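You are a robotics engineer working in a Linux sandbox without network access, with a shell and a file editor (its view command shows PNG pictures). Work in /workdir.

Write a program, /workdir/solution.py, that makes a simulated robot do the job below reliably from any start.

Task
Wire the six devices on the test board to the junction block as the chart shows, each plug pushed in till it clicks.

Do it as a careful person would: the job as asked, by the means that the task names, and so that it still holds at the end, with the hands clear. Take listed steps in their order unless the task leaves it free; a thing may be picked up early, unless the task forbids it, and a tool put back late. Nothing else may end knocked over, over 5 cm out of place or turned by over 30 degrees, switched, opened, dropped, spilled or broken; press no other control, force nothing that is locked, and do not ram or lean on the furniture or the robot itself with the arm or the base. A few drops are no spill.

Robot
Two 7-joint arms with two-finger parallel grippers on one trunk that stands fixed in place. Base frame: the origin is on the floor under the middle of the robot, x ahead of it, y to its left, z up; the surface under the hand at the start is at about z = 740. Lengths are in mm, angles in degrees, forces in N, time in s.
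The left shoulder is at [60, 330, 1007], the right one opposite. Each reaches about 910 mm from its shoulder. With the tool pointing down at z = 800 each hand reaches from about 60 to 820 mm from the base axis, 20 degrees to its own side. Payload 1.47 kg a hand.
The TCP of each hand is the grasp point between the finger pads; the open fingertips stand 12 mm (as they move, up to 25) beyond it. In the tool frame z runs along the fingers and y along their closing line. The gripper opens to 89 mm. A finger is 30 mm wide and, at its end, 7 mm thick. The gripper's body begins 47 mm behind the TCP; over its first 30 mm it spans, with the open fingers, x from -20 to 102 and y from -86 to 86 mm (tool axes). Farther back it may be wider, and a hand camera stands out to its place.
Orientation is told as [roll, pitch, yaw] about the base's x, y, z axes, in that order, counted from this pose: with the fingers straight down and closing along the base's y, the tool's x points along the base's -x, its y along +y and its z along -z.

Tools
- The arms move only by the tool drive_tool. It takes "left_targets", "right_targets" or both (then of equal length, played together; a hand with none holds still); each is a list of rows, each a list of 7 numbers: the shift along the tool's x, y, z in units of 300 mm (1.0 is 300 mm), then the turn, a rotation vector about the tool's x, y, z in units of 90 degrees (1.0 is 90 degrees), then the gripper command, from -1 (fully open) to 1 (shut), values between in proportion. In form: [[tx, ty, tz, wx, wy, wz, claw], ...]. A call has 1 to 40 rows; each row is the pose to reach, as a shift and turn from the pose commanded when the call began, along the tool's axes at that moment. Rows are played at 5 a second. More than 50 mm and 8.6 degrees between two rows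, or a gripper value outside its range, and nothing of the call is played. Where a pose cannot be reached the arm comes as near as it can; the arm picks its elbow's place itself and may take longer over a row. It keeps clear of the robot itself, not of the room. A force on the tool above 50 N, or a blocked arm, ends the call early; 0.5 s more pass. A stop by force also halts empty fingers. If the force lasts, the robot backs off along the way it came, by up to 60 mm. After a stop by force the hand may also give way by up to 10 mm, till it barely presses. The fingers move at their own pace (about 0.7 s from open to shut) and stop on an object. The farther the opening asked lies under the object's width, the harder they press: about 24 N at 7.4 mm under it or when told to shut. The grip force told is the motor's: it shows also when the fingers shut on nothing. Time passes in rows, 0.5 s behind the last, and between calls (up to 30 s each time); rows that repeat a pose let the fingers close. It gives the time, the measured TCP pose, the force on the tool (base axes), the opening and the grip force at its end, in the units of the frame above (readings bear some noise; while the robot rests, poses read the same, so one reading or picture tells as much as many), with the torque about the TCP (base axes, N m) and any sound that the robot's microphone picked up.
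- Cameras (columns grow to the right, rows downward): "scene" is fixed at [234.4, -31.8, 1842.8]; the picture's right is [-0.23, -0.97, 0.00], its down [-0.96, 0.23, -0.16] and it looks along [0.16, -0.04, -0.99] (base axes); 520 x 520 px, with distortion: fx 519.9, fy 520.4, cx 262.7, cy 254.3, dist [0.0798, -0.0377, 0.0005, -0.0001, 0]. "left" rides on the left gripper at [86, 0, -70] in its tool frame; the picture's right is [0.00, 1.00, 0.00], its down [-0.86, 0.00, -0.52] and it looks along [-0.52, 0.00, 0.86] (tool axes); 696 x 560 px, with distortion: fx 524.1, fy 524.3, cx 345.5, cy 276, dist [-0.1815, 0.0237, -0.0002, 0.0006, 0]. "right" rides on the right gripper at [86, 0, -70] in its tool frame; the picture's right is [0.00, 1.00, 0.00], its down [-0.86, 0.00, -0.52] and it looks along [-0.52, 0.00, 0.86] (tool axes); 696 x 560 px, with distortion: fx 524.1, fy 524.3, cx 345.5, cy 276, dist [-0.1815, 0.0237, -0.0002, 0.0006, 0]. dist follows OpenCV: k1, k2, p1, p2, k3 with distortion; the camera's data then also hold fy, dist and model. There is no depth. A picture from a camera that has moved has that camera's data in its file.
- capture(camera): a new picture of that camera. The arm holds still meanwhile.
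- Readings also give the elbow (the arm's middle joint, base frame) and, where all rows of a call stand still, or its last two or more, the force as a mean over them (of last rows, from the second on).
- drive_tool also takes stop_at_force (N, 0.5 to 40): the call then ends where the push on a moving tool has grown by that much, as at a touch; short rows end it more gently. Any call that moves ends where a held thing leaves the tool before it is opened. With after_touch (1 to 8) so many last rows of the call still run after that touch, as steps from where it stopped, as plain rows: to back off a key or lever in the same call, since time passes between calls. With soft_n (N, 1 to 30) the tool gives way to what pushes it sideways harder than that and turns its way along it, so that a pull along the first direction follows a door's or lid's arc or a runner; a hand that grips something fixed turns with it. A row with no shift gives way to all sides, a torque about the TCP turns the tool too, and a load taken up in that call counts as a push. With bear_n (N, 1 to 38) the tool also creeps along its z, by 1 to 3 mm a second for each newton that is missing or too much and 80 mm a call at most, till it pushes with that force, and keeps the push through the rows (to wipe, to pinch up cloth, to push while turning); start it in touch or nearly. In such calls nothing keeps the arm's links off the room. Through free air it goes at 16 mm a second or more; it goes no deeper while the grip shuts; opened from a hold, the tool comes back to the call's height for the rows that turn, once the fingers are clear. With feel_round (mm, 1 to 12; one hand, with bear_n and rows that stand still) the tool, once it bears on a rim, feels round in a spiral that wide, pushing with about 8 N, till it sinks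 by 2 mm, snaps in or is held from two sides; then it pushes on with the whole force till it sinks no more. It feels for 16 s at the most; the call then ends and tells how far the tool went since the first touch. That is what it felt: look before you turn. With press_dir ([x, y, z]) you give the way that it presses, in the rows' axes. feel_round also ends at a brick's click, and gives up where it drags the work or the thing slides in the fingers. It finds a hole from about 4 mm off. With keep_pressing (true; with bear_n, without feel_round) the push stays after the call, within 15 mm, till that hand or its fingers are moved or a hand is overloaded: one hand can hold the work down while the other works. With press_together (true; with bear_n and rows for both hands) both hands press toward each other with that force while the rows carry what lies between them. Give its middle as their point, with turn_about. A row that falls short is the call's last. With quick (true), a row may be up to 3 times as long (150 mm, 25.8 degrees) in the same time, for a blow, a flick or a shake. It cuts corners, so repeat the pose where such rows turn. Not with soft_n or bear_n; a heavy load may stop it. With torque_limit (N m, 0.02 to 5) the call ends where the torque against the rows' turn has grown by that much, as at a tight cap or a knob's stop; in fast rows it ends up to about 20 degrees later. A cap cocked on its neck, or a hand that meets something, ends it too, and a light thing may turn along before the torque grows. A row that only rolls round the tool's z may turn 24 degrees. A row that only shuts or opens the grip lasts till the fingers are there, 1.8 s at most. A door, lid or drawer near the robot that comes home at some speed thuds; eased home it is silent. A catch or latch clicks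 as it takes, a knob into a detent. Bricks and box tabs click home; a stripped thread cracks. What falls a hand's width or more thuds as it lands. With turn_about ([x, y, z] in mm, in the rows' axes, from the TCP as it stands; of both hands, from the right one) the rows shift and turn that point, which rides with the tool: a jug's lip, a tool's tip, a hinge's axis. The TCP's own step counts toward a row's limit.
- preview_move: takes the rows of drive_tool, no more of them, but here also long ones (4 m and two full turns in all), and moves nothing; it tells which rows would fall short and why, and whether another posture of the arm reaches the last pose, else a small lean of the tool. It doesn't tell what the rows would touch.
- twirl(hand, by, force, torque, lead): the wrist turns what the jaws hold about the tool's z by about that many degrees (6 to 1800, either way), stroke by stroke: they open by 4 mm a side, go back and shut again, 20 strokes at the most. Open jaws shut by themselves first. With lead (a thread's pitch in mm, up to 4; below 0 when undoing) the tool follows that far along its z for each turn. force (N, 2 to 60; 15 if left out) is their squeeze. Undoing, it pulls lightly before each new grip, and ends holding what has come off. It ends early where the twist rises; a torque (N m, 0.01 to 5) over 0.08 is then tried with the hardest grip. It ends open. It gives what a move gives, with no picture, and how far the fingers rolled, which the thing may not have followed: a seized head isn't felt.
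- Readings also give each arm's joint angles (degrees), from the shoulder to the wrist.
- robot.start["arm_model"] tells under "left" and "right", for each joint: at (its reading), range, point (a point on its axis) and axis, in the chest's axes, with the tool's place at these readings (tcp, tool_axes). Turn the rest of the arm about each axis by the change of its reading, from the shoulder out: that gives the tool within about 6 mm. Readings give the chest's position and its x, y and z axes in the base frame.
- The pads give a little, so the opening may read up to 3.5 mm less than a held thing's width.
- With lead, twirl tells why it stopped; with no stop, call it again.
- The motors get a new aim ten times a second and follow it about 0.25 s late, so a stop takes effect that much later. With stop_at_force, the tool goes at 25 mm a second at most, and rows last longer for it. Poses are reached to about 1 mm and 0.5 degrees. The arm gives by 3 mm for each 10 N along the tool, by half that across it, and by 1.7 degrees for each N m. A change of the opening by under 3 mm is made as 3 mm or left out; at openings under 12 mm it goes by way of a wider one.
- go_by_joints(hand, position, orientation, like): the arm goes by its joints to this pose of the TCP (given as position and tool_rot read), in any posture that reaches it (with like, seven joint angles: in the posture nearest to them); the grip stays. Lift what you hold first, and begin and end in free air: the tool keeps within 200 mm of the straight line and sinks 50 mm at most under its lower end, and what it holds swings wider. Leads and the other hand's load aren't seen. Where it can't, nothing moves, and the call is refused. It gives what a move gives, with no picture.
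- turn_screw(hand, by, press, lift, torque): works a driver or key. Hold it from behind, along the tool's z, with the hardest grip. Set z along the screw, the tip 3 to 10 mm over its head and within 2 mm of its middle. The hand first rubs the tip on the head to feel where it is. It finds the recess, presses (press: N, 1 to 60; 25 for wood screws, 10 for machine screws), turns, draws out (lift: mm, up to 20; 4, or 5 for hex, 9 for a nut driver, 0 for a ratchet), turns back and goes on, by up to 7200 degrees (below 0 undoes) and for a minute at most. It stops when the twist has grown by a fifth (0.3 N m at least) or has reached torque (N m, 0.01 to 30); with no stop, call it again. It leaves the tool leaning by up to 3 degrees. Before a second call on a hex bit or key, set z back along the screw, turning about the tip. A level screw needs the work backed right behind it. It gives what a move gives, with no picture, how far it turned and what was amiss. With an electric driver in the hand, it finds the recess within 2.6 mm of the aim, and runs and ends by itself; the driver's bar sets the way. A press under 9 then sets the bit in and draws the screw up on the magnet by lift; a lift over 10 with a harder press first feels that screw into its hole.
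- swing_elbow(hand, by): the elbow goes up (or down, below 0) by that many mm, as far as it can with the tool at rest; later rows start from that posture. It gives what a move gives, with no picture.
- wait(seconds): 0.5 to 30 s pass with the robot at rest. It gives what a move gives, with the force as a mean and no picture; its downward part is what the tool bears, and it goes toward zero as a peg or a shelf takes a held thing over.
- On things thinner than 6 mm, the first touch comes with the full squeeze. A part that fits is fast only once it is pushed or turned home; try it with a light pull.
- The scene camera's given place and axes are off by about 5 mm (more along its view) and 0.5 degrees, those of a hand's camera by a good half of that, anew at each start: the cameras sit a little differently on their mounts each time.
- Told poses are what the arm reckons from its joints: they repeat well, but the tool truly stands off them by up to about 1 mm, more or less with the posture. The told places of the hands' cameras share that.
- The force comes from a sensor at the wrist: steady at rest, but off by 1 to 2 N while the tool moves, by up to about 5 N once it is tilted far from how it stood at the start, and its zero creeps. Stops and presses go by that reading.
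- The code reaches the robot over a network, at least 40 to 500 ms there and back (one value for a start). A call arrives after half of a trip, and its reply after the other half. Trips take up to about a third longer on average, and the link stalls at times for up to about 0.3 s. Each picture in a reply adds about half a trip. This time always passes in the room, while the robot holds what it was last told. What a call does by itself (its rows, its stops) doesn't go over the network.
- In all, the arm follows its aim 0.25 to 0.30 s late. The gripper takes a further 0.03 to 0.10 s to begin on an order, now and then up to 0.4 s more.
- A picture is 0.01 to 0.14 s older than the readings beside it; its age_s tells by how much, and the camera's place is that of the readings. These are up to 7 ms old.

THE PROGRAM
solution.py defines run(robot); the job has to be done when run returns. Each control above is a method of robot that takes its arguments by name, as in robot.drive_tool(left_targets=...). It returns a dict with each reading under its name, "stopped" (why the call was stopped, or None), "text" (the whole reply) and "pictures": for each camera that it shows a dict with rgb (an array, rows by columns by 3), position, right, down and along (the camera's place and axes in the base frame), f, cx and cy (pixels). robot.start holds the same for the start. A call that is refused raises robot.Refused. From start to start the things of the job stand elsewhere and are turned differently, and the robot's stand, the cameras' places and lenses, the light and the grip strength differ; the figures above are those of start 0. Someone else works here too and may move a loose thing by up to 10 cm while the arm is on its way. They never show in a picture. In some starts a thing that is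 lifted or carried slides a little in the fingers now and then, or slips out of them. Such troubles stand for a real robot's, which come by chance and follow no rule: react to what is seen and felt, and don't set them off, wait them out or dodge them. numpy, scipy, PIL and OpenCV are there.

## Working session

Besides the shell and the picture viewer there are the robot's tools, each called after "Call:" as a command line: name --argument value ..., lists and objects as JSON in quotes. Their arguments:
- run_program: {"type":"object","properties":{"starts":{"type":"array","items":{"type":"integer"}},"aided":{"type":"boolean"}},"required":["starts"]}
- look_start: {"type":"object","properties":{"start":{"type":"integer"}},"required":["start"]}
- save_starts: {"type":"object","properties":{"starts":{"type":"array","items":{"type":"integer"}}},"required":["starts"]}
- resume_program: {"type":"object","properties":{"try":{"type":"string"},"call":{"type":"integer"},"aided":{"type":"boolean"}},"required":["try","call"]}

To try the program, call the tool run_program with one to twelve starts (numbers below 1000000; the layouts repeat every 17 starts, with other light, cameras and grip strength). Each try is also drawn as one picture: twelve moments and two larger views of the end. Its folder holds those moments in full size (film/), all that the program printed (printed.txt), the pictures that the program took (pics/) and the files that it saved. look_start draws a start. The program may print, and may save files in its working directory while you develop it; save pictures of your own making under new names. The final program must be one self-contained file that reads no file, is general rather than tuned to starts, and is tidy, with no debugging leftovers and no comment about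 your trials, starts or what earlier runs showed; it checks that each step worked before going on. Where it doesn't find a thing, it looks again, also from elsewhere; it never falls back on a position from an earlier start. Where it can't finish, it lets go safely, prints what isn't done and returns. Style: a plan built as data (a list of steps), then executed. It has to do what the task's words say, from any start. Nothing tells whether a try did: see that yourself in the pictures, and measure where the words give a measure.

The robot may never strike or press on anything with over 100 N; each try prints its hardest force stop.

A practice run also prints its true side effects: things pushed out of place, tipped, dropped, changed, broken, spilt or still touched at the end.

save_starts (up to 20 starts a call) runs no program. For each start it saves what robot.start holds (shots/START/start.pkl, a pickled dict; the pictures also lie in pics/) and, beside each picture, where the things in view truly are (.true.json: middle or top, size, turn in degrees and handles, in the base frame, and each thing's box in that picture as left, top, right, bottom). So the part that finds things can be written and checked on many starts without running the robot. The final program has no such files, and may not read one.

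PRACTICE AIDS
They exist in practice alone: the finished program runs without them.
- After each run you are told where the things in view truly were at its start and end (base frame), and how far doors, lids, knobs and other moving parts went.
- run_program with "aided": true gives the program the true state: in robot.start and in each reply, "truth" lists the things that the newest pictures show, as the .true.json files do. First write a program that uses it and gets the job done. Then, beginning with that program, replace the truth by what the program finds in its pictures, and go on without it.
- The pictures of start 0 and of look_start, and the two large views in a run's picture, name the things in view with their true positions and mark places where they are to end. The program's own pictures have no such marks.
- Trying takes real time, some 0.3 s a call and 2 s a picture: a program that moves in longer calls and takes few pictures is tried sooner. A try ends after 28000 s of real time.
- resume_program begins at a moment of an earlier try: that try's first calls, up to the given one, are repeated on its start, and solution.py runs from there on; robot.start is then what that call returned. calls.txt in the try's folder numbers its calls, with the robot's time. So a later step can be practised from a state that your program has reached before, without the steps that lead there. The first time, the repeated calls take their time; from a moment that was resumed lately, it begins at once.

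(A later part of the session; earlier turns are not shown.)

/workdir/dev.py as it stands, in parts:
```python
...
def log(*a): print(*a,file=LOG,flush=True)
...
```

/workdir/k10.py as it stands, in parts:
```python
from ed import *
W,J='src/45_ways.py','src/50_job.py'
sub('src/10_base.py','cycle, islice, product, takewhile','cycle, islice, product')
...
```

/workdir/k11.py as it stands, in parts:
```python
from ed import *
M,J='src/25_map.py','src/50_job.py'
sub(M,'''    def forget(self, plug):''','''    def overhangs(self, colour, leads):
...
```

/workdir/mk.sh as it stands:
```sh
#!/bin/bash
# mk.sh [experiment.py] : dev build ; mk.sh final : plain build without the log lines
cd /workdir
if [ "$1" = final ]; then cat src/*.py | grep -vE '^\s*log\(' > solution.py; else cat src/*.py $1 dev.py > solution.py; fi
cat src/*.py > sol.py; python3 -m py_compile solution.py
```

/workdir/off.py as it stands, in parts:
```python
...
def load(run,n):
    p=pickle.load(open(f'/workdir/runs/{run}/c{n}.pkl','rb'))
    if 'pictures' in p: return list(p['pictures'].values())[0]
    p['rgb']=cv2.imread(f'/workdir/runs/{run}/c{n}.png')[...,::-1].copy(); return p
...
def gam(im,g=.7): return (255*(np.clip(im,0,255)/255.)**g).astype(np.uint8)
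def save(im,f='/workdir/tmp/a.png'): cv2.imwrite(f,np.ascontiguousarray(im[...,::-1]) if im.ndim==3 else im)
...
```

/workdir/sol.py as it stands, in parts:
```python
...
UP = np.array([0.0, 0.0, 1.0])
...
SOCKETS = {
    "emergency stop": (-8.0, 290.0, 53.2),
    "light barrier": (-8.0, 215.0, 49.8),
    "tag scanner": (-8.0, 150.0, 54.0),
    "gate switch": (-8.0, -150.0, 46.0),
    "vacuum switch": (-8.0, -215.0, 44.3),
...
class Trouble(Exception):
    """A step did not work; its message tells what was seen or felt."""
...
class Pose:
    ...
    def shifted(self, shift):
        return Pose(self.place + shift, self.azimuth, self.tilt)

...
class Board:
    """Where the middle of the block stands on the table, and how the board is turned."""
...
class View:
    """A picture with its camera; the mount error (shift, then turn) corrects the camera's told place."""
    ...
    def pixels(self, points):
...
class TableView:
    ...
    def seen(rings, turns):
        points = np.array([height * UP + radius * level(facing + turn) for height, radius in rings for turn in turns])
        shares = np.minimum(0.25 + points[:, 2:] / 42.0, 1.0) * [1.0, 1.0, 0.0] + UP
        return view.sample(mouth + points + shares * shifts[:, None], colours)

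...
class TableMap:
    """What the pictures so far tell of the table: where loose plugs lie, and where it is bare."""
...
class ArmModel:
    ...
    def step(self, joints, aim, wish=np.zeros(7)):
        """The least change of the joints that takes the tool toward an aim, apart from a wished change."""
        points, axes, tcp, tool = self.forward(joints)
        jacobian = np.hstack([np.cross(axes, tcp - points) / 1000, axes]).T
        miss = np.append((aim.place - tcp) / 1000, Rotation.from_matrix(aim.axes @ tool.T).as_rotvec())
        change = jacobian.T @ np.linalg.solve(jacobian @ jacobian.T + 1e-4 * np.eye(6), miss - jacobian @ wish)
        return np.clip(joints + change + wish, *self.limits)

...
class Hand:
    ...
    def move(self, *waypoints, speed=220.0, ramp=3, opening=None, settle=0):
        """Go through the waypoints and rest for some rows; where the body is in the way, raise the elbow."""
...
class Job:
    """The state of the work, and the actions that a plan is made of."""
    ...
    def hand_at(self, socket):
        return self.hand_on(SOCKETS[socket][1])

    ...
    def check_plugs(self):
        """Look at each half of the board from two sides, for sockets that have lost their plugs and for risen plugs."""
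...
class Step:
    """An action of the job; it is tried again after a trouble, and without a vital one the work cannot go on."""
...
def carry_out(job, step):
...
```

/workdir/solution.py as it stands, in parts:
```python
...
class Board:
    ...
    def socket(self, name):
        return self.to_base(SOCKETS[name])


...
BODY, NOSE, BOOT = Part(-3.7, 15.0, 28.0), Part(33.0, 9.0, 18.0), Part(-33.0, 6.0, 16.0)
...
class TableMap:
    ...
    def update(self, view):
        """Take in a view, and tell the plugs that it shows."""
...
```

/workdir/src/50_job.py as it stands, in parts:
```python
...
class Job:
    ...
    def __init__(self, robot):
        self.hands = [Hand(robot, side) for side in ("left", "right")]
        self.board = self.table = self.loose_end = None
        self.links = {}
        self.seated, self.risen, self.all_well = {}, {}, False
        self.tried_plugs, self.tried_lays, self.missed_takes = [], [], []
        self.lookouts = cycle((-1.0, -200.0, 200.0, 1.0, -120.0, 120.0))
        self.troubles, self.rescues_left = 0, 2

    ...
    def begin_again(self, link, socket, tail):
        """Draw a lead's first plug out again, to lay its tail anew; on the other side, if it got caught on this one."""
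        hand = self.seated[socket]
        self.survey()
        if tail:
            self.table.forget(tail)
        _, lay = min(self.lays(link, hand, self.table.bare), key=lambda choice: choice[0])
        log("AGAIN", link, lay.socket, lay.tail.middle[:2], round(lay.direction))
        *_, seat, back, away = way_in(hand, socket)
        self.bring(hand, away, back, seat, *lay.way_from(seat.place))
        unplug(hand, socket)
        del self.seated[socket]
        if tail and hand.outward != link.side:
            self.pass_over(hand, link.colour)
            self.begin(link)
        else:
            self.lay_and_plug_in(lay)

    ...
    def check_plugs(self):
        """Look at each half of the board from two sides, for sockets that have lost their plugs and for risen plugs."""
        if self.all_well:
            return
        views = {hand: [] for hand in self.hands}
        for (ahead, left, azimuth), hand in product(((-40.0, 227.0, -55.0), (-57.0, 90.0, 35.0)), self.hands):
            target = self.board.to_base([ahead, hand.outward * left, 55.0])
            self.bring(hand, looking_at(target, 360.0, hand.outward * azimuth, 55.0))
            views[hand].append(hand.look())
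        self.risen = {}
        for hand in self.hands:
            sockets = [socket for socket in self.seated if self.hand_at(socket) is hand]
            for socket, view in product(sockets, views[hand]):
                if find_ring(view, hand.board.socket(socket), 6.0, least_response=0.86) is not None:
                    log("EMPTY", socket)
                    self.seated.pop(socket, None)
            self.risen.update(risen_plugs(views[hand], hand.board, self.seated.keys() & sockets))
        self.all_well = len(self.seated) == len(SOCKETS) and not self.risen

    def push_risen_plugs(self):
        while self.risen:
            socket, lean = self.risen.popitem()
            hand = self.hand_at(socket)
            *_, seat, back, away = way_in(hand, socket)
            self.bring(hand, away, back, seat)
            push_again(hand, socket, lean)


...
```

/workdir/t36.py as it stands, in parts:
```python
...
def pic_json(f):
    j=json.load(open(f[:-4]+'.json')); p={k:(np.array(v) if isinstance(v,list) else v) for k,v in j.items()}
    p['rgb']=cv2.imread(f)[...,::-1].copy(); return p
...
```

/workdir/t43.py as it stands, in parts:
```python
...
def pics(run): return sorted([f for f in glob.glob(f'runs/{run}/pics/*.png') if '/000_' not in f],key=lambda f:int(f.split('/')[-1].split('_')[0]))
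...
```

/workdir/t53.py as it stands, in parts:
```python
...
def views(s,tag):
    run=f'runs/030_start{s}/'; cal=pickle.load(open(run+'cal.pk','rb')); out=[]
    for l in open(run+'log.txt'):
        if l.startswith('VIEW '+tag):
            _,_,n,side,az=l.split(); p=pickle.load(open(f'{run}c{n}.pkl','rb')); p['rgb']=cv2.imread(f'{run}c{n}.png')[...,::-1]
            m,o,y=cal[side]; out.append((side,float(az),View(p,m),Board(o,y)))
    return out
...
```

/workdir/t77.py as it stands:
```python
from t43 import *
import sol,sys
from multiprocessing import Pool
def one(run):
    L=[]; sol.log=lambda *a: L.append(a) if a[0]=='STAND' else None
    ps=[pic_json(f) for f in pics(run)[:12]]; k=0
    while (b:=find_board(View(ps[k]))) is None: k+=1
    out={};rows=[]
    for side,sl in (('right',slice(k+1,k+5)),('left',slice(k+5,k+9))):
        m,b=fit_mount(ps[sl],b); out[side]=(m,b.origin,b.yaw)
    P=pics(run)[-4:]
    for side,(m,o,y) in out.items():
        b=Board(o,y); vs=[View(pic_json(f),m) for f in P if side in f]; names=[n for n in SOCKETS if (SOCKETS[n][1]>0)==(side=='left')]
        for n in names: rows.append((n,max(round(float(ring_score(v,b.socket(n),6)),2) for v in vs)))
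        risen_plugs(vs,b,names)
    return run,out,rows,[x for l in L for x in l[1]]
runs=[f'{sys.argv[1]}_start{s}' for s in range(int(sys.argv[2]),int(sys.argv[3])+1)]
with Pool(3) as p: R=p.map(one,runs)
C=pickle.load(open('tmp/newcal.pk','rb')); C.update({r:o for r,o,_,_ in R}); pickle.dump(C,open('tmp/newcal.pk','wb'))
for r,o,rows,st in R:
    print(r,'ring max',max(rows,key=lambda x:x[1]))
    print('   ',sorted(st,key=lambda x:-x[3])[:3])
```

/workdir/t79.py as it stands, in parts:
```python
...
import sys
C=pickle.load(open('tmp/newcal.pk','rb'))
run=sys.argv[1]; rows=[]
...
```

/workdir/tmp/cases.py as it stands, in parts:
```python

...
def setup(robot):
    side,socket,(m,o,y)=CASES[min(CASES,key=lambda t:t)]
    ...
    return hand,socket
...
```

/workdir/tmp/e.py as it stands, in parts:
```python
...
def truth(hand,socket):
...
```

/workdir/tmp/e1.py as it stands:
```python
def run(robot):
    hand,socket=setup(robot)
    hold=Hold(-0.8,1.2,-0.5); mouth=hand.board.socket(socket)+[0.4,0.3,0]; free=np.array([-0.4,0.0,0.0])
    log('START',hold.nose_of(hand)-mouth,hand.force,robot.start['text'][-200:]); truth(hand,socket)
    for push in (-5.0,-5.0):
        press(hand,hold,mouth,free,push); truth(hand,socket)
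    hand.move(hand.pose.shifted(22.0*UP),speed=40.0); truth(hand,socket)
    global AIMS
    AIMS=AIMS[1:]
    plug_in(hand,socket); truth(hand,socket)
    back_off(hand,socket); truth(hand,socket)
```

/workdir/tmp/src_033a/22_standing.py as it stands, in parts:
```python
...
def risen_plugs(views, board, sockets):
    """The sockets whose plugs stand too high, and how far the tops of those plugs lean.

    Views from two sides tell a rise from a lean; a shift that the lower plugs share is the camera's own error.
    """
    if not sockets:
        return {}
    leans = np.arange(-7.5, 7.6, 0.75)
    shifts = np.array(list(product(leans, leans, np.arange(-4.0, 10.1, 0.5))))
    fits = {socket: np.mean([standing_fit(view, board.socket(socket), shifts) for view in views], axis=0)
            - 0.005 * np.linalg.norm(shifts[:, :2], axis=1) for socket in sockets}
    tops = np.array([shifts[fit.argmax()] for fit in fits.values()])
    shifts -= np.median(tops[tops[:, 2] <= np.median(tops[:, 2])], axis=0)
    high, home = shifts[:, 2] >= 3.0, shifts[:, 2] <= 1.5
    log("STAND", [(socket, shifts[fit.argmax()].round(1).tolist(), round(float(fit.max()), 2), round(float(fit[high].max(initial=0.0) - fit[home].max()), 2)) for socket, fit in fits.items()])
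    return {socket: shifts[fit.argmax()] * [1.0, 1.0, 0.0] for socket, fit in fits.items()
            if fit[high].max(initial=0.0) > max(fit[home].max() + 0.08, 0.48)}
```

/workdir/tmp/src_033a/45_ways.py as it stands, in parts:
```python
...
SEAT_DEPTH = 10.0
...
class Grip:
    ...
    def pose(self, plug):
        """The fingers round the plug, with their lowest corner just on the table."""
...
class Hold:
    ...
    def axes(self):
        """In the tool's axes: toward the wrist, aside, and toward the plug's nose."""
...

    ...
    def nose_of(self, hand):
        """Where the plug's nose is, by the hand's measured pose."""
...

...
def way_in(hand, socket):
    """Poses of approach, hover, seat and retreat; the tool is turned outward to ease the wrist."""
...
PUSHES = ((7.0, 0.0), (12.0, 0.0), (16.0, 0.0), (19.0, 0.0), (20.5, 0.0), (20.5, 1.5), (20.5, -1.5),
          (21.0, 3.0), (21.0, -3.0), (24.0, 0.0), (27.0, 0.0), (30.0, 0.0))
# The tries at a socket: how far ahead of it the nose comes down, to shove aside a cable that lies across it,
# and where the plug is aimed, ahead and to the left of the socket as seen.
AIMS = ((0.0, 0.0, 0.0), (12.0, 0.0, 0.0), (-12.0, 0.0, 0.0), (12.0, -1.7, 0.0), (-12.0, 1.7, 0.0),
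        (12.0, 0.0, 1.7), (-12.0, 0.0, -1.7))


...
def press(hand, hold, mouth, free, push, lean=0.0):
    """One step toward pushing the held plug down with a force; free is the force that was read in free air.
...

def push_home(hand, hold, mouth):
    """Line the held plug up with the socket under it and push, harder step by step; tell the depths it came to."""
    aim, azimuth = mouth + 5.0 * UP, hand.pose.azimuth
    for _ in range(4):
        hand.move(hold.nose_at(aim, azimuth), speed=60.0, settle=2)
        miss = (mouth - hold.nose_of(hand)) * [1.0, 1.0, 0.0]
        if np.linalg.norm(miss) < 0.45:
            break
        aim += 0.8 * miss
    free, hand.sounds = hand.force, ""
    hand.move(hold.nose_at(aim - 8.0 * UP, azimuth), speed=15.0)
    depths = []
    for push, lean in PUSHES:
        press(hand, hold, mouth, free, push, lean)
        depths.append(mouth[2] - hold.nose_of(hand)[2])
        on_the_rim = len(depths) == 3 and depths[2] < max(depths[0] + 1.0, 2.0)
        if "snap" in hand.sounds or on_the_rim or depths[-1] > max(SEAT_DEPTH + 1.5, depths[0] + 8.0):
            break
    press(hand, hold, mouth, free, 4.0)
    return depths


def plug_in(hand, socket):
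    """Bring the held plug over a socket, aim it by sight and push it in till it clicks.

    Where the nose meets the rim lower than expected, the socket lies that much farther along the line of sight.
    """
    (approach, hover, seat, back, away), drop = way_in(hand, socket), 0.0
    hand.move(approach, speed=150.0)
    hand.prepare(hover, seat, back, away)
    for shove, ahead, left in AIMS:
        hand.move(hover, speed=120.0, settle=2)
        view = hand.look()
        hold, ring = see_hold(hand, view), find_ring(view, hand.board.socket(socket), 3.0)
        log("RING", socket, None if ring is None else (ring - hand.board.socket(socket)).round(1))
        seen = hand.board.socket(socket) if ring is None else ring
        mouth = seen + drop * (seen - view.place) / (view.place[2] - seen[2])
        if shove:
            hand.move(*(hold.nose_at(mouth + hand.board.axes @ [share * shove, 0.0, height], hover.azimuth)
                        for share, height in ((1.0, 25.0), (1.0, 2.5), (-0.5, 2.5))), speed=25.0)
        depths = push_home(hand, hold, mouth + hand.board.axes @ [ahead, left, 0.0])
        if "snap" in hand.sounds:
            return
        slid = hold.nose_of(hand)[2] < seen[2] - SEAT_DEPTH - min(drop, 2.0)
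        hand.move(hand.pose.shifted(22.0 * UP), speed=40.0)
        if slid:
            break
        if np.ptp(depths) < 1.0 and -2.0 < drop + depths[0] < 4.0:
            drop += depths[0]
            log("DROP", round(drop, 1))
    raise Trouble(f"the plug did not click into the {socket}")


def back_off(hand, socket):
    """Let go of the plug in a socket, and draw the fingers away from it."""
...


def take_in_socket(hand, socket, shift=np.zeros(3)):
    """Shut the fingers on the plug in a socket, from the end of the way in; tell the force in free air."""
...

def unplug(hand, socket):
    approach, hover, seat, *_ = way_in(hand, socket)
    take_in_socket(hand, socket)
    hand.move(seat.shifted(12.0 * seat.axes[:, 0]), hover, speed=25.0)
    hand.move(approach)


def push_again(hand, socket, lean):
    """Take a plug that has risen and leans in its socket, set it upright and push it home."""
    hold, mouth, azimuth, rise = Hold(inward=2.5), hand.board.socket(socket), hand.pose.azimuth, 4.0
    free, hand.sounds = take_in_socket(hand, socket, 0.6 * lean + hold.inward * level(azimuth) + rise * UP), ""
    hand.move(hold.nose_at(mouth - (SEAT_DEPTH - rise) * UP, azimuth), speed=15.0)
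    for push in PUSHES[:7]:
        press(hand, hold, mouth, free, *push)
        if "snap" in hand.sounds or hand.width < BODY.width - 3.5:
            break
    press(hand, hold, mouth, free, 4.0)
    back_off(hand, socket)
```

```bash
cd /workdir && grep -n "heard" runs/037_start111/log.txt | grep -v "^[0-9]*:PUSH" | cut -c1-200; python - <<'E'
import glob,re,numpy as np,collections
rows=[]
for f in sorted(glob.glob('runs/0[23]*/log.txt')):
    P=[]
    for l in open(f):
        m=re.match(r'PUSH (\S+) (\S+) \[(.*?)\] \[(.*?)\] ?(.*)',l)
        if m: P.append((float(m[1]),float(m[2]),np.array(m[3].split(),float),np.array(m[4].split(),float),m[5]))
    for a,b in zip(P,P[1:]):
        if b[0]==4.0 and 'snap' in b[4]: rows.append((f[5:17],a[0],a[1],a[2][2],b[2][2],'snap' in a[4]))
print(len(rows),collections.Counter((r[1],r[2]) for r in rows))
d=np.array([r[4]-r[3] for r in rows]); print(np.percentile(d,[0,1,5,50,95,99,100])); print(np.percentile([r[4] for r in rows],[0,1,5,50,95,99,100]))
print([r for r in rows if abs(r[4]-r[3])>0.5 or r[4]>-8.5])
E
grep -h "heard: pop" runs/0[23]*/log.txt | grep -v "^PUSH" | awk '{print $2}' | sort | uniq -c
```

```text
15:6 run<run R t451/14 [ 645.8 -259.3  842.9] [  1  70 151] F [ 0.1  0.3 -0.1] w 14.8 j [  21   26    0  124 -115   54  151] ['heard: pop']
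33:18 press<push_home R t469/50 [ 641.3 -253.6  809.9] [ -1  72 148] F [ 3.3 -2.6 11.3] w 14.4 j [  26   32   -3  123 -117   57  158] ['heard: snap']
103 Counter({(19.0, 0.0): 63, (16.0, 0.0): 35, (20.5, 0.0): 3, (21.0, 3.0): 1, (30.0, 0.0): 1})
[-0.4 -0.1 -0.1  0.   0.1  0.1  0.2]
[-12.3   -11.4   -11.06   -9.1    -6.82   -6.106  -6.1  ]
[('030_start80/', 16.0, 0.0, np.float64(-6.7), np.float64(-6.8), True), ('030_start80/', 19.0, 0.0, np.float64(-8.3), np.float64(-8.3), True), ('030_start80/', 19.0, 0.0, np.float64(-8.4), np.float64(-8.4), True), ('030_start80/', 19.0, 0.0, np.float64(-8.4), np.float64(-8.4), True), ('030_start80/', 16.0, 0.0, np.float64(-7.5), np.float64(-7.5), True), ('030_start81/', 16.0, 0.0, np.float64(-6.3), np.float64(-6.4), True), ('030_start81/', 19.0, 0.0, np.float64(-8.0), np.float64(-8.0), True), ('030_start81/', 16.0, 0.0, np.float64(-8.1), np.float64(-8.1), True), ('030_start81/', 16.0, 0.0, np.float64(-6.7), np.float64(-6.7), True), ('030_start82/', 16.0, 0.0, np.float64(-8.3), np.float64(-8.4), True), ('030_start82/', 16.0, 0.0, np.float64(-7.6), np.float64(-7.7), True), ('030_start82/', 19.0, 0.0, np.float64(-7.1), np.float64(-7.2), True), ('030_start83/', 16.0, 0.0, np.float64(-6.9), np.float64(-7.0), True), ('030_start83/', 16.0, 0.0, np.float64(-7.1), np.float64(-7.1), True), ('030_start83/', 19.0, 0.0, np.float64(-7.6), np.float64(-7.6), True), ('030_start84/', 19.0, 0.0, np.float64(-6.2), np.float64(-6.1), True), ('030_start84/', 19.0, 0.0, np.float64(-7.2), np.float64(-7.2), True), ('030_start84/', 19.0, 0.0, np.float64(-8.0), np.float64(-8.0), True), ('030_start84/', 19.0, 0.0, np.float64(-8.2), np.float64(-8.2), True), ('030_start84/', 19.0, 0.0, np.float64(-7.3), np.float64(-7.4), True), ('030_start84/', 19.0, 0.0, np.float64(-7.2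), np.float64(-7.3), True), ('030_start84/', 20.5, 0.0, np.float64(-8.2), np.float64(-8.3), True), ('030_start91/', 16.0, 0.0, np.float64(-7.0), np.float64(-7.0), True), ('030_start91/', 16.0, 0.0, np.float64(-7.7), np.float64(-7.7), True), ('030_start91/', 19.0, 0.0, np.float64(-6.2), np.float64(-6.1), True), ('031_start86/', 19.0, 0.0, np.float64(-8.0), np.float64(-7.9), True), ('031_start86/', 16.0, 0.0, np.float64(-6.8), np.float64(-6.8), True), ('031_start88/', 19.0, 0.0, np.float64(-8.0), np.float64(-8.0), True), ('031_start88/', 19.0, 0.0, np.float64(-7.6), np.float64(-7.6), True), ('031_start89/', 19.0, 0.0, np.float64(-7.0), np.float64(-7.0), True), ('031_start90/', 19.0, 0.0, np.float64(-7.8), np.float64(-7.8), True)]
      1 back_off<lay_and_plug_in
      1 grip<back_off
      1 lay_and_plug_in<begin_again
      1 press<run
      8 pull<at
      1 run<run
      1 swing<swing_to
     35 unplug<begin_again
```

```bash
cd /workdir && for f in $(grep -l "heard: pop" runs/0[23]*/log.txt runs/01[6-9]*/log.txt); do grep -n "heard: pop" $f | grep -v ":PUSH\|unplug<\|pull<at\|<run" | while read l; do echo "$f $l" | cut -c1-210; done; done
```

```text
runs/025_start44/log.txt 654:544 lay_and_plug_in<begin_again R t1147/2593 [ 317.  -117.  1200.3] [   0   31 -176] F [ 0.7 -0.6 -0.7] w 14.8 j [ 54 -42   1 123 -23  79  51] ['heard: pop']
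runs/027_start40/log.txt 78:71 back_off<lay_and_plug_in R t123/268 [ 492.5 -279.2  820.6] [  0  71 150] F [-1.5  3.4  0. ] w 14.8 j [ 141  -30 -114  155 -124   86  154] ['heard: pop']
runs/030_start83/log.txt 625:506 grip<back_off R t936/2643 [ 490.9 -138.7  823.6] [  1  70 151] F [1.1 1.7 1.9] w 21.6 j [  -6   36   57  137 -106   93  152] ['heard: pop']
runs/030_start83/log.txt 695:563 swing<swing_to L t1056/2930 [368.6   2.2 938.8] [   0   70 -135] F [0.3 1.3 0.1] w 88.3 j [ 72  22   3 111 -56  96 141] ['heard: pop, pop, pop']
runs/017_start23/log.txt 725:591 lay_and_plug_in<begin_again L t1208/2146 [ 318.7   89.9 1199.8] [  0  31 173] F [ 0.  -0.4 -0.3] w 3.2 j [ 57 -38   0 121 -24  78  52] ['heard: pop, pop']
```

```bash
cd /workdir && sed -n 68,82p runs/027_start40/log.txt | cut -c1-170; echo; sed -n 604,630p runs/030_start83/log.txt | cut -c1-170; echo; sed -n 686,697p runs/030_start83/log.txt | cut -c1-170; echo; sed -n 646,656p runs/025_start44/log.txt | cut -c1-150
```

```text
61 press<push_home R t116/242 [ 491.3 -278.5  812.3] [ -1  71 149] F [ 2.5  3.5 -0.3] w 14.8 j [ 143  -31 -116  155 -125   88  156] 
62 tz<back_off capture right
63 back_off<lay_and_plug_in R t117/247 [ 491.3 -278.5  812.4] [  0  70 150] F [ 3.3  3.8 -7.2] w 14.8 j [ 143  -31 -116  155 -125   87  155] 
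64 tz<back_off capture right
65 back_off<lay_and_plug_in R t118/253 [ 491.  -278.5  812.7] [  0  70 150] F [ 3.2  3.8 -8.9] w 14.8 j [ 142  -31 -116  155 -125   86  155] 
66 tz<back_off capture right
67 back_off<lay_and_plug_in R t120/258 [ 491.3 -278.4  813.7] [  0  70 150] F [ 1.9  4.7 -9.1] w 14.8 j [ 142  -30 -115  155 -125   86  155] 
68 tz<back_off capture right
69 back_off<lay_and_plug_in R t122/263 [ 491.1 -278.7  814.9] [  0  70 150] F [ 1.7  5.1 -9.3] w 14.8 j [ 142  -30 -115  155 -124   86  155] 
70 tz<back_off capture right
71 back_off<lay_and_plug_in R t123/268 [ 492.5 -279.2  820.6] [  0  71 150] F [-1.5  3.4  0. ] w 14.8 j [ 141  -30 -114  155 -124   86  154] ['heard: pop']
72 tz<back_off capture right
73 back_off<lay_and_plug_in R t124/273 [ 494.2 -281.1  821.6] [  0  71 150] F [0.4 1.1 0.3] w 14.8 j [ 141  -29 -114  155 -124   86  154] 
74 tz<back_off capture right
75 back_off<lay_and_plug_in R t126/278 [ 493.6 -279.8  818.6] [ -1  71 150] F [2.4 1.3 4.8] w 14.8 j [ 142  -30 -115  155 -125   87  155] 

485 swing<swing_to R t896/2555 [ 379.6 -539.8 1070. ] [  0  31 160] F [0.2 0.8 1.2] w 21.6 j [-30 -42  -6 147   6  45 -18] 
486 swing<swing_to L t899/2560 [424.8 100.9 970.2] [   0   40 -150] F [-0.1  1.  -0.2] w 88.8 j [ 42 -12   7 137 -47  57 106] 
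487 take_in_socket<pull L t902/2564 [467.6 126.2 834.6] [   1   70 -149] F [0.3 1.  0.3] w 23.5 j [ 42  19  11 138 -90  72 155] 
488 touch<take_in_socket L t905/2569 [490.4 140.3 824.5] [   1   70 -149] F [0.1 1.3 0.4] w 23.5 j [ 40  21   9 137 -94  70 156] 
489 grip<shut_on L t906/2573 [490.6 139.8 825. ] [   1   70 -149] F [ 1.5 -0.6  0.7] w 14.9 j [ 40  21   9 137 -94  70 156] 
490 pull<at L t907/2576 [490.8 140.  825.2] [   1   70 -149] F [ 1.7 -2.1 -4.1] w 14.9 j [ 40  21   9 137 -94  70 156] 
491 pull<at L t908/2580 [491.1 139.8 825.6] [   1   69 -150] F [ 1.9 -3.1 -9.1] w 14.9 j [ 40  20   9 137 -94  69 156] 
492 pull<at L t910/2584 [490.9 140.1 827. ] [   1   69 -150] F [ 1.7 -3.1 -8.9] w 14.9 j [ 40  20   9 137 -94  69 156] 
493 pull<at L t911/2587 [491.1 139.9 827.1] [   0   69 -150] F [ 1.4 -3.1 -7.6] w 14.9 j [ 40  20   9 137 -94  69 155] 
494 grip<back_off L t912/2590 [491.1 140.  827.1] [   0   69 -150] F [0.3 1.  0.2] w 21.6 j [ 40  20   9 137 -94  69 155] 
495 back_off<pull L t914/2594 [425.1 100.3 973.1] [   0   41 -150] F [0.  1.3 0.2] w 21.6 j [ 39 -12  10 137 -47  57 106] 
496 swing<swing_to L t918/2599 [ 380.1  540.3 1070.5] [   0   31 -160] F [-0.2  1.   0.1] w 21.6 j [-30 -42  -6 147   5  45 -18] 
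497 swing<swing_to R t922/2607 [425.  -99.9 962.2] [  0  40 150] F [0.5 1.2 1.2] w 21.6 j [-51  37 113 135 -74  87 122] 
498 bring<at R t923/2609 [ 424.7 -100.1  961. ] [  0  40 150] F [0.4 1.1 1.3] w 88.8 j [-51  37 113 134 -73  87 122] 
499 take_in_socket<pull R t926/2614 [ 467.5 -126.   825.5] [  1  70 151] F [0.9 1.7 2.3] w 23.5 j [  -3   37   59  138 -103   96  154] 
500 touch<take_in_socket R t929/2619 [ 490.8 -138.8  816.4] [  1  70 150] F [0.8 1.5 2.1] w 23.5 j [  -4   38   56  137 -106   94  153] 
501 grip<shut_on R t930/2623 [ 490.8 -138.7  816.6] [  1  70 150] F [1.2 1.8 2.6] w 14.3 j [  -4   38   56  137 -106   94  153] 
502 pull<at R t931/2627 [ 491.  -139.   816.7] [  0  70 150] F [ 2.   3.6 -3.1] w 14.3 j [  -5   37   56  137 -106   93  153] 
503 pull<at R t932/2630 [ 491.  -139.   818.5] [  1  69 151] F [ 0.8  4.4 -7.2] w 14.3 j [  -5   37   56  137 -106   93  152] 
504 pull<at R t934/2635 [ 490.9 -138.9  822.4] [  1  70 151] F [-1.5  4.1 -0.6] w 14.3 j [  -5   36   57  137 -106   93  152] 
505 pull<at R t935/2637 [ 490.9 -138.9  822.4] [  1  70 151] F [-1.5  4.1 -0.6] w 14.3 j [  -5   36   57  137 -106   93  152] 
506 grip<back_off R t936/2643 [ 490.9 -138.7  823.6] [  1  70 151] F [1.1 1.7 1.9] w 21.6 j [  -6   36   57  137 -106   93  152] ['heard: pop']
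507 back_off<pull R t939/2654 [ 426.3 -101.   962. ] [  0  40 150] F [0.4 1.4 1.2] w 21.6 j [-56  31 115 135 -70  81 121] 
508 swing<swing_to R t942/2667 [ 379.7 -540.2 1070.3] [  0  31 160] F [-0.1  0.9  1.3] w 21.6 j [-29 -42  -7 147   4  45 -18] ['heard: thud']
509 swing<swing_to L t946/2674 [369.3 299.3 938.6] [  0  70 135] F [ 0.2  0.2 -0.1] w 21.6 j [-119   26   65  164 -108  -48   11] 
510 bring<views L t948/2676 [368.9 299.3 938.4] [  0  70 135] F [ 0.4  0.1 -0.1] w 88.8 j [-119   25   66  164 -108  -49   11] 
511 views<run capture left

555 grip<shut_on R t1037/2879 [ 491.5 -138.   821.2] [  0  70 150] F [1.  1.9 2.1] w 0.0 j [  -5   37   56  137 -106   94  153] 
556 grip<shut_on R t1038/2880 [ 491.4 -138.   821.1] [  0  70 150] F [1.1 1.9 2.2] w 28.1 j [  -5   37   56  137 -106   94  153] 
557 take_in_socket<push_again R t1039/2883 [ 469.3 -124.5  830.8] [  0  70 150] F [1.1 1.7 2.1] w 28.1 j [  -4   36   60  138 -102   96  153] 
558 rise<let_go R t1041/2885 [ 468.6 -125.   929.9] [  0  70 150] F [1.  2.  1.8] w 28.1 j [-24  15  80 140 -90  83 141] 
559 swing<swing_to R t1045/2893 [ 379.8 -540.  1070.2] [  0  31 160] F [-0.3  1.2  1.2] w 28.1 j [-30 -42  -6 147   5  45 -18] 
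560 swing<swing_to L t1049/2899 [368.7 299.  938.4] [  0  70 135] F [ 0.1  0.4 -0.1] w 21.6 j [-119   26   66  165 -108  -48   11] 
561 bring<views L t1050/2902 [369.8 299.6 939.2] [  0  70 135] F [ 0.1  0.2 -0.1] w 88.3 j [-119   26   66  164 -108  -49   12] 
562 views<run capture left
VIEW r3 562 left -45.0
563 swing<swing_to L t1056/2930 [368.6   2.2 938.8] [   0   70 -135] F [0.3 1.3 0.1] w 88.3 j [ 72  22   3 111 -56  96 141] ['heard: pop, pop, pop']
564 views<run capture left
VIEW r3 564 left 45.0

AGAIN Link(device='light barrier', colour='grey', port='port 4') port 4 [ 395.9 -317.9] -126
537 swing<swing_to L t1126/2509 [ 380.4  539.8 1070.7] [   0   31 -160] F [-0.3 -0.1  0. ] w 88.7 j [-30 -42  -6 147   5  45 -18] 
538 swing<swing_to R t1129/2514 [423.9 -82.6 957.5] [  0  40 160] F [ 0.4 -0.5  0. ] w 88.7 j [ 41 -13   7 141 -51  48 102] 
539 unplug<begin_again R t1132/2517 [471.5 -99.8 817.5] [  0  70 160] F [ 0.6 -0.6  0.3] w 23.6 j [  42   21   11  139 -100   69  158] 
540 touch<unplug R t1136/2530 [ 495.4 -108.5  808.5] [  0  70 160] F [-2.3 -0.5  2.2] w 23.6 j [  40   23   10  137 -104   67  158] 
541 grip<shut_on R t1137/2537 [ 495.8 -108.8  808.2] [  1  70 161] F [-2.8 -1.8  3.5] w 14.8 j [  40   24   10  137 -104   68  158] 
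542 unplug<begin_again R t1141/2557 [ 496.  -108.6  857.4] [  1  70 161] F [ 1.   0.3 -8.9] w 14.8 j [  39   14   10  139 -101   65  151] ['heard: pop
543 unplug<begin_again R t1143/2570 [ 510.  -113.2  923.2] [  0  50 160] F [ 0.3 -0.7 -0.7] w 14.8 j [ 31  -1   7 137 -77  42 118] ['heard: pop']
544 lay_and_plug_in<begin_again R t1147/2593 [ 317.  -117.  1200.3] [   0   31 -176] F [ 0.7 -0.6 -0.7] w 14.8 j [ 54 -42   1 123 -23  79  51] ['heard
545 lay_and_plug_in<begin_again R t1150/2610 [ 287.8 -319.5 1199.4] [  0  50 160] F [ 0.1 -1.2 -0.8] w 14.8 j [ 42 -76   3 144 -41  86  57] 
546 lay_and_plug_in<begin_again R t1152/2620 [ 288.3 -319.7 1164.9] [  0  50 160] F [ 0.3 -0.9 -0.6] w 14.8 j [ 43 -80   3 151 -41  84  59] 
```

```bash
cd /workdir && export OMP_NUM_THREADS=1 && cp -r src tmp/src_033 && python - <<'E'
p='src/45_ways.py'; s=open(p).read()
def rep(a,b):
    global s
    assert s.count(a)==1,a
    s=s.replace(a,b)
rep('''# The tries at a socket: how far ahead of it the nose comes down, to shove aside a cable that lies across it,
# and where the plug is aimed, ahead and to the left of the socket as seen.
AIMS = ((0.0, 0.0, 0.0), (12.0, 0.0, 0.0), (-12.0, 0.0, 0.0), (12.0, -1.7, 0.0), (-12.0, 1.7, 0.0),
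        (12.0, 0.0, 1.7), (-12.0, 0.0, -1.7))
''','''USUAL_PUSHES = PUSHES[:9]
# The tries at a socket: how far ahead of it the nose comes down, to shove aside a cable that lies across it,
# where the plug is aimed, ahead and to the left of the socket as seen, and how it is pushed.
AIMS = ((0.0, 0.0, 0.0, USUAL_PUSHES), (12.0, 0.0, 0.0, USUAL_PUSHES), (-12.0, 0.0, 0.0, USUAL_PUSHES),
        (12.0, -1.7, 0.0, PUSHES), (-12.0, 1.7, 0.0, PUSHES), (12.0, 0.0, 1.7, PUSHES), (-12.0, 0.0, -1.7, PUSHES))
''')
rep('''def push_home(hand, hold, mouth):
    """Line the held plug up with the socket under it and push, harder step by step; tell the depths it came to."""
''','''def sits_fast(hand, hold, mouth, free):
    """Ease the push and pull lightly: a plug that is not home, or is propped up on a cable, comes back up."""
    heights = [hold.nose_of(hand)[2]]
    for push in (4.0, -3.0):
        press(hand, hold, mouth, free, push)
        heights.append(hold.nose_of(hand)[2])
    log("FAST", round(heights[-1] - min(heights), 1))
    return heights[-1] - min(heights) < 1.0


def push_home(hand, hold, mouth, pushes):
    """Line the held plug up with the socket under it and push, harder step by step.

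    Tell whether it has clicked and sits fast, and the depths that it came to.
    """
''')
rep('''    for push, lean in PUSHES:
        press(hand, hold, mouth, free, push, lean)
        depths.append(mouth[2] - hold.nose_of(hand)[2])
        on_the_rim = len(depths) == 3 and depths[2] < max(depths[0] + 1.0, 2.0)
        if "snap" in hand.sounds or on_the_rim or depths[-1] > max(SEAT_DEPTH + 1.5, depths[0] + 8.0):
            break
    press(hand, hold, mouth, free, 4.0)
    return depths
''','''    for push, lean in pushes:
        press(hand, hold, mouth, free, push, lean)
        depths.append(mouth[2] - hold.nose_of(hand)[2])
        on_the_rim = len(depths) == 3 and depths[2] < max(depths[0] + 1.0, 2.0)
        if "snap" in hand.sounds or on_the_rim or depths[-1] > max(SEAT_DEPTH + 1.5, depths[0] + 8.0):
            break
    return sits_fast(hand, hold, mouth, free) and "snap" in hand.sounds, depths
''')
rep('''    for shove, ahead, left in AIMS:''','''    for shove, ahead, left, pushes in AIMS:''')
rep('''        depths = push_home(hand, hold, mouth + hand.board.axes @ [ahead, left, 0.0])
        if "snap" in hand.sounds:
            return
        slid = hold.nose_of(hand)[2] < seen[2] - SEAT_DEPTH - min(drop, 2.0)
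        hand.move(hand.pose.shifted(22.0 * UP), speed=40.0)
        if slid:
            break
''','''        home, depths = push_home(hand, hold, mouth + hand.board.axes @ [ahead, left, 0.0], pushes)
        if home:
            return
        hand.move(hand.pose.shifted(22.0 * UP), speed=40.0)
        if "snap" not in hand.sounds and depths[-1] > SEAT_DEPTH + min(drop, 2.0) - drop:
            break
''')
rep('''    """Take a plug that has risen and leans in its socket, set it upright and push it home."""''',
    '''    """Take a plug that has risen and leans in its socket, set it upright and push; tell whether it then sits fast."""''')
rep('''    press(hand, hold, mouth, free, 4.0)
    back_off(hand, socket)
''','''    return sits_fast(hand, hold, mouth, free)
''')
open(p,'w').write(s)
E
grep -n "slid\|drop" src/45_ways.py
```

```text
275:    (approach, hover, seat, back, away), drop = way_in(hand, socket), 0.0
284:        mouth = seen + drop * (seen - view.place) / (view.place[2] - seen[2])
292:        if "snap" not in hand.sounds and depths[-1] > SEAT_DEPTH + min(drop, 2.0) - drop:
294:        if np.ptp(depths) < 1.0 and -2.0 < drop + depths[0] < 4.0:
295:            drop += depths[0]
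296:            log("DROP", round(drop, 1))
```

```bash
cd /workdir && export OMP_NUM_THREADS=1 && python - <<'E'
def rep(a,b):
    global s
    assert s.count(a)==1,a
    s=s.replace(a,b)
p='src/45_ways.py'; s=open(p).read()
rep('''        hand.move(hand.pose.shifted(22.0 * UP), speed=40.0)
        if "snap" not in hand.sounds and depths[-1] > SEAT_DEPTH + min(drop, 2.0) - drop:
            break
''','''        slid_in_fingers = "snap" not in hand.sounds and depths[-1] + max(drop - 2.0, 0.0) > SEAT_DEPTH
        hand.move(hand.pose.shifted(22.0 * UP), speed=40.0)
        if slid_in_fingers:
            break
''')
rep('''    """Take a plug that has risen and leans in its socket, set it upright and push; tell whether it then sits fast."""''',
    '''    """Take a plug that has risen and leans in its socket, set it upright and push it; True if it then sits fast."""''')
rep('''    return sits_fast(hand, hold, mouth, free)
''','''    return sits_fast(hand, hold, mouth, free) and hand.width > BODY.width - 3.5
''')
rep('''def unplug(hand, socket):
    approach, hover, seat, *_ = way_in(hand, socket)
    take_in_socket(hand, socket)
    hand.move(seat.shifted(12.0 * seat.axes[:, 0]), hover, speed=25.0)
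    hand.move(approach)
''','''def unplug(hand, socket):
    """Draw the held plug out of its socket."""
    approach, hover, seat, *_ = way_in(hand, socket)
    hand.move(seat.shifted(12.0 * seat.axes[:, 0]), hover, speed=25.0)
    hand.move(approach)
''')
open(p,'w').write(s)
p='src/50_job.py'; s=open(p).read()
rep('''        unplug(hand, socket)
        del self.seated[socket]
''','''        take_in_socket(hand, socket)
        unplug(hand, socket)
        del self.seated[socket]
''')
rep('''        self.seated, self.risen, self.all_well = {}, {}, False
''','''        self.seated, self.risen, self.mended, self.all_well = {}, {}, set(), False
''')
rep('''            self.risen.update(risen_plugs(views[hand], hand.board, self.seated.keys() & sockets))
''','''            risen = risen_plugs(views[hand], hand.board, self.seated.keys() & sockets)
            self.risen.update((socket, risen[socket]) for socket in risen.keys() - self.mended)
''')
rep('''    def push_risen_plugs(self):
''','''    def push_risen_plugs(self):
        """Push home the plugs that seem to stand high; one that will not sit fast is plugged in anew."""
''')
rep('''            push_again(hand, socket, lean)
''','''            if not push_again(hand, socket, lean):
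                unplug(hand, socket)
                del self.seated[socket]
                plug_in(hand, socket)
                self.seated[socket] = hand
            self.mended.add(socket)
            back_off(hand, socket)
''')
open(p,'w').write(s)
p='src/22_standing.py'; s=open(p).read()
rep('fit[home].max() + 0.08','fit[home].max() + 0.04')
open(p,'w').write(s)
E
./mk.sh final; awk 'length>120' solution.py; python t77.py 032 93 102 | grep -v ring | cut -c1-120; sed -n '/^def push_again/,$p' src/45_ways.py
```

```text
    [('port 6', [2.2, 0.0, 8.5], 0.59, 0.09), ('gate switch', [1.5, 4.5, 6.0], 0.5, 0.06), ('vacuum switch', [-0.8, 2.2,
    [('port 6', [-0.8, 0.0, 1.5], 0.69, -0.09), ('port 4', [0.0, 0.8, 0.0], 0.71, -0.11), ('vacuum switch', [-1.5, 0.0, 
    [('port 5', [5.2, -4.5, -4.0], 0.5, -0.0), ('port 6', [0.8, 1.5, 0.5], 0.63, -0.07), ('gate switch', [-0.8, 0.0, 1.5
    [('port 6', [0.8, -0.8, 1.0], 0.75, -0.14), ('port 3', [0.4, 0.4, 0.0], 0.85, -0.16), ('port 4', [0.0, 0.0, 0.0], 0.
    [('port 4', [7.5, 1.5, -3.0], 0.5, -0.01), ('port 5', [0.8, -3.8, 1.5], 0.62, -0.06), ('port 3', [-1.5, 0.0, 0.0], 0
    [('port 2', [3.4, 1.1, 1.8], 0.77, -0.05), ('port 5', [0.8, -0.8, 1.0], 0.75, -0.09), ('emergency stop', [0.4, -0.4,
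    [('port 1', [-5.2, -3.0, 9.0], 0.54, 0.03), ('light barrier', [-3.8, -1.5, 2.5], 0.5, 0.01), ('port 2', [-1.5, -1.5,
    [('port 2', [2.2, 1.5, 0.5], 0.75, -0.09), ('light barrier', [0.0, 0.8, 1.0], 0.61, -0.1), ('port 1', [-0.8, 0.8, 0.
    [('port 4', [0.0, 0.8, -0.5], 0.61, -0.06), ('gate switch', [0.8, -0.8, 1.0], 0.6, -0.07), ('port 6', [0.0, -0.8, 0.
    [('port 3', [-0.8, 0.8, 0.8], 0.72, -0.09), ('port 1', [0.0, 0.0, -0.2], 0.63, -0.11), ('light barrier', [0.8, 0.8, 
def push_again(hand, socket, lean):
    """Take a plug that has risen and leans in its socket, set it upright and push it; True if it then sits fast."""
    hold, mouth, azimuth, rise = Hold(inward=2.5), hand.board.socket(socket), hand.pose.azimuth, 4.0
    free, hand.sounds = take_in_socket(hand, socket, 0.6 * lean + hold.inward * level(azimuth) + rise * UP), ""
    hand.move(hold.nose_at(mouth - (SEAT_DEPTH - rise) * UP, azimuth), speed=15.0)
    for push in PUSHES[:7]:
        press(hand, hold, mouth, free, *push)
        if "snap" in hand.sounds or hand.width < BODY.width - 3.5:
            break
    return sits_fast(hand, hold, mouth, free) and hand.width > BODY.width - 3.5
```

```bash
cd /workdir && export OMP_NUM_THREADS=1 && python - <<'E'
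import pickle,numpy as np
def rep(a,b):
    global s
    assert s.count(a)==1,a
    s=s.replace(a,b)
p='src/45_ways.py'; s=open(p).read()
rep('''        if "snap" in hand.sounds or hand.width < BODY.width - 3.5:
            break
    return sits_fast(hand, hold, mouth, free) and hand.width > BODY.width - 3.5
''','''        if "snap" in hand.sounds or hand.width < BODY.width - 3.5:
            break
    fast = sits_fast(hand, hold, mouth, free)
    if hand.width < BODY.width - 3.5:
        back_off(hand, socket)
        raise Trouble(f"the fingers slid off the plug in the {socket}")
    return fast
''')
open(p,'w').write(s)
C=pickle.load(open('tmp/newcal.pk','rb'))['033_start111']
open('tmp/e1.py','w').write(f'''
CAL={ {k:[np.asarray(x).tolist() for x in v] for k,v in C.items()}!r}
def run(robot):
    job=Job(robot)
    for h in job.hands:
        m,o,y=CAL[h.side]; h.mount_error=np.array(m); h.board=job.board=Board(np.array(o),y)
    job.table=TableMap(job.board)
    hand=job.hands[1]; hand.opening=0.0
    job.seated={{s:job.hand_at(s) for s in ('signal lamp','port 5','emergency stop','port 2','vacuum switch')}}
    back_off(hand,'vacuum switch'); truth(hand,'vacuum switch')
    job.check_plugs(); log('RISEN',job.risen)
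    job.risen={{'port 2':np.array([3.0,-3.0,0]),'signal lamp':np.zeros(3),'vacuum switch':job.risen.get('vacuum switch',np.zeros(3))}}
    carry_out(job,Step('mend',job.push_risen_plugs))
    job.check_plugs(); log('RISEN',job.risen,job.mended,list(job.seated))
''')
E
cat tmp/cases.py tmp/e1.py > tmp/e.py; ./mk.sh tmp/e.py
```

```text
(no output)
```

Call:
resume_program --try "033_start111" --call 231 --aided true

```text
start 111: the program ran to its end; ended at 591 s after 79 calls; force stops 0; side effects: none; picture: runs/038_start111/film.png
truly, at the start (base frame, mm): yellow lead middle [544.0, 290.0, 743.0]; yellow plug middle [470.0, 402.0, 747.0], turned 25.0 degrees; yellow plug middle [509.0, 419.0, 747.0], turned -156.0 degrees; grey lead middle [450.0, -150.0, 743.0]; grey plug middle [435.0, -17.0, 747.0], turned 177.0 degrees; grey plug middle [477.0, -19.0, 747.0], turned 175.0 degrees; grey lead middle [479.0, -419.0, 743.0]; grey plug middle [429.0, -295.0, 747.0], turned -167.0 degrees; grey plug middle [469.0, -285.0, 747.0], turned -168.0 degrees; yellow lead middle [573.0, 120.0, 743.0]; yellow plug middle [529.0, 229.0, 747.0], turned 39.0 degrees; yellow plug middle [562.0, 255.0, 747.0], turned 34.0 degrees; grey lead middle [579.0, -131.0, 743.0]; grey plug middle [554.0, -11.0, 747.0], turned -157.0 degrees; grey plug middle [568.0, 7.0, 748.0], turned 168.0 degrees; grey lead middle [577.0, -395.0, 743.0]
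truly, at the end (base frame, mm): yellow lead middle [717.0, 116.0, 825.0]; yellow plug middle [667.0, 1.0, 796.0], turned 32.0 degrees; yellow plug middle [660.0, 240.0, 809.0], turned -136.0 degrees; grey lead middle [637.0, -364.0, 781.0]; grey plug middle [454.0, -386.0, 748.0], turned 92.0 degrees; grey plug middle [660.0, -265.0, 799.0], turned -15.0 degrees; grey lead middle [675.0, -247.0, 824.0]; grey plug middle [668.0, -101.0, 795.0], turned 87.0 degrees; grey plug middle [660.0, -341.0, 800.0], turned -36.0 degrees; yellow lead middle [576.0, 304.0, 748.0]; yellow plug middle [460.0, 344.0, 748.0], turned 88.0 degrees; yellow plug middle [506.0, 425.0, 748.0], turned -119.0 degrees; grey lead middle [579.0, -131.0, 743.0]; grey plug middle [554.0, -11.0, 747.0], turned -157.0 degrees; grey plug middle [568.0, 7.0, 748.0], turned 24.0 degrees; grey lead middle [577.0, -394.0, 743.0]
```

```bash
cd /workdir && ./mk.sh final; grep -E "^(START|PUSH|TRUTH|HOLD|RING|DROP|FAST|RISEN|STAND|TROUBLE|EMPTY)|heard" runs/038_start111/log.txt | cut -c1-220; cat runs/038_start111/printed.txt | tail -5
```

```text
TRUTH [array([-2.7,  0.4, 18.3])]
STAND [('port 2', [-0.4, 0.0, 0.0], 0.8, -0.22), ('emergency stop', [0.4, 0.0, 0.0], 0.61, -0.13)]
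STAND [('vacuum switch', [-3.4, -1.9, 4.5], 0.58, 0.05), ('signal lamp', [-0.4, 0.4, 0.5], 0.68, -0.11), ('port 5', [0.4, -0.4, -0.5], 0.63, -0.13)]
RISEN {'vacuum switch': array([-3.4, -1.9,  0. ])}
PUSH 7.0 0.0 [-1.9  1.3 -6. ] [-6.3 -1.8  9.4] 
PUSH 12.0 0.0 [-1.8  1.4 -6.3] [-8.9 -2.2 13.3] 
PUSH 16.0 0.0 [-1.6  1.3 -6.6] [-11.   -2.5  15.3] 
PUSH 19.0 0.0 [-1.6  1.2 -8.2] [-10.2  -1.7  16.2] 
PUSH 20.5 0.0 [ -0.7   1.4 -11.2] [-9.2 -1.9 16.6] 
PUSH 20.5 1.5 [ -0.1   1.3 -11.5] [-10.7  -1.9  20.6] 
PUSH 20.5 -1.5 [ -0.    1.3 -11.5] [-8.4 -0.6 19.7] 
PUSH 4.0 0.0 [ -0.    1.3 -11.5] [-5.9  3.2  1.5] 
PUSH -3.0 0.0 [ -0.1   1.2 -11.5] [-6.5  3.6  0. ] 
FAST 0.1
PUSH 7.0 0.0 [-0.1 -1.3 -4.3] [-2.7 -2.1  7.3] 
PUSH 12.0 0.0 [-0.1 -1.2 -4.4] [-2.8 -2.7 13. ] 
PUSH 16.0 0.0 [-0.1 -1.1 -4.5] [-3.1 -2.4 16.1] 
PUSH 19.0 0.0 [-0.2 -1.  -4.5] [-3.2 -2.  18.6] 
PUSH 20.5 0.0 [-0.7 -0.7 -5.2] [-2.6 -0.6 19.7] 
PUSH 20.5 1.5 [-0.7 -0.6 -5.2] [-6.7 -2.4 23.1] 
PUSH 20.5 -1.5 [-0.7 -0.7 -5.2] [-4.1 -0.1 19. ] 
PUSH 4.0 0.0 [-0.9 -1.3 -5.1] [-3.3  2.6  2.6] 
PUSH -3.0 0.0 [-0.7 -1.4 -4.8] [-4.   2.4 -3. ] 
FAST 0.5
PUSH 7.0 0.0 [ 2.8  0.8 -6.1] [ 6.  -0.1  2.9] 
PUSH 12.0 0.0 [ 2.6  0.9 -6.1] [ 9.  -0.7  7.4] 
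PUSH 16.0 0.0 [ 2.5  1.  -6.1] [11.2 -0.4 11.6] 
PUSH 19.0 0.0 [ 2.4  0.9 -6.1] [12.7  1.3 17.6] 
PUSH 20.5 0.0 [ 2.1  0.8 -6.1] [15.1 -0.6 18.6] 
PUSH 20.5 1.5 [ 1.9  0.9 -6.2] [15.7 -0.1 20. ] 
PUSH 20.5 -1.5 [ 0.5  1.  -6.2] [16.2  0.1 20.6] 
PUSH 4.0 0.0 [-1.2  1.  -6.3] [16.1 -3.2  4.8] 
PUSH -3.0 0.0 [-1.5  1.1 -6.2] [14.4 -3.1  0.2] 
FAST 0.1
STAND [('port 2', [-3.0, -0.8, 0.5], 0.77, -0.12), ('emergency stop', [0.0, 0.0, 0.0], 0.61, -0.13)]
STAND [('vacuum switch', [-0.4, -0.4, 0.0], 0.58, -0.17), ('signal lamp', [-0.4, -1.9, 1.5], 0.72, -0.08), ('port 5', [0.4, 0.4, 0.0], 0.63, -0.13)]
RISEN {} {'vacuum switch', 'signal lamp', 'port 2'} ['signal lamp', 'port 5', 'emergency stop', 'port 2', 'vacuum switch']
```

```bash
cd /workdir && export OMP_NUM_THREADS=1 && python - <<'E'
def rep(a,b):
    global s
    assert s.count(a)==1,a
    s=s.replace(a,b)
p='src/45_ways.py'; s=open(p).read()
rep('''    """Ease the push and pull lightly: a plug that is not home, or is propped up on a cable, comes back up."""
    heights = [hold.nose_of(hand)[2]]
    for push in (4.0, -3.0):
        press(hand, hold, mouth, free, push)
        heights.append(hold.nose_of(hand)[2])
    log("FAST", round(heights[-1] - min(heights), 1))
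    return heights[-1] - min(heights) < 1.0
''','''    """Try the pushed plug with a light pull: one that is not home, or is propped up on a cable, comes back up."""
    heights = []
    for push in (4.0, -3.0, 4.0):
        heights.append(hold.nose_of(hand)[2])
        press(hand, hold, mouth, free, push)
    pushed, eased, pulled = heights
    log("FAST", round(pulled - min(pushed, eased), 1))
    return pulled - min(pushed, eased) < 1.0
''')
open(p,'w').write(s)
E
./mk.sh final; cat > t80.py <<'E'
from t43 import *
import sys,sol
C=pickle.load(open('tmp/newcal.pk','rb'))
run=sys.argv[1]; out=[]
for f in pics(run)[12:]:
    side=f[:-4].split('_')[-1]; m,o,y=C[run][side]; b=Board(o,y); v=View(pic_json(f),m)
    for s in SOCKETS:
        p=b.socket(s); x,yy=v.pixels(p); d=np.linalg.norm(v.place-p)
        if d<175 and abs(x-345)<25:
            c=cv2.resize(cv2.getRectSubPix(np.ascontiguousarray(gam(v.rgb)),(200,260),(float(x),float(yy-70))),(140,182),interpolation=cv2.INTER_AREA)
            cv2.putText(c,f.split('/')[-1][:4]+s[:9],(2,12),0,.42,(255,255,0),1); out.append(c)
out+=[np.zeros_like(out[0])]*(-len(out)%9)
save(np.vstack([np.hstack(out[i:i+9]) for i in range(0,len(out),9)]))
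E
python t80.py 033_start108
```

```text
Traceback (most recent call last):
  File "/workdir/t80.py", line 12, in <module>
    out+=[np.zeros_like(out[0])]*(-len(out)%9)
                        ~~~^^^
IndexError: list index out of range
```

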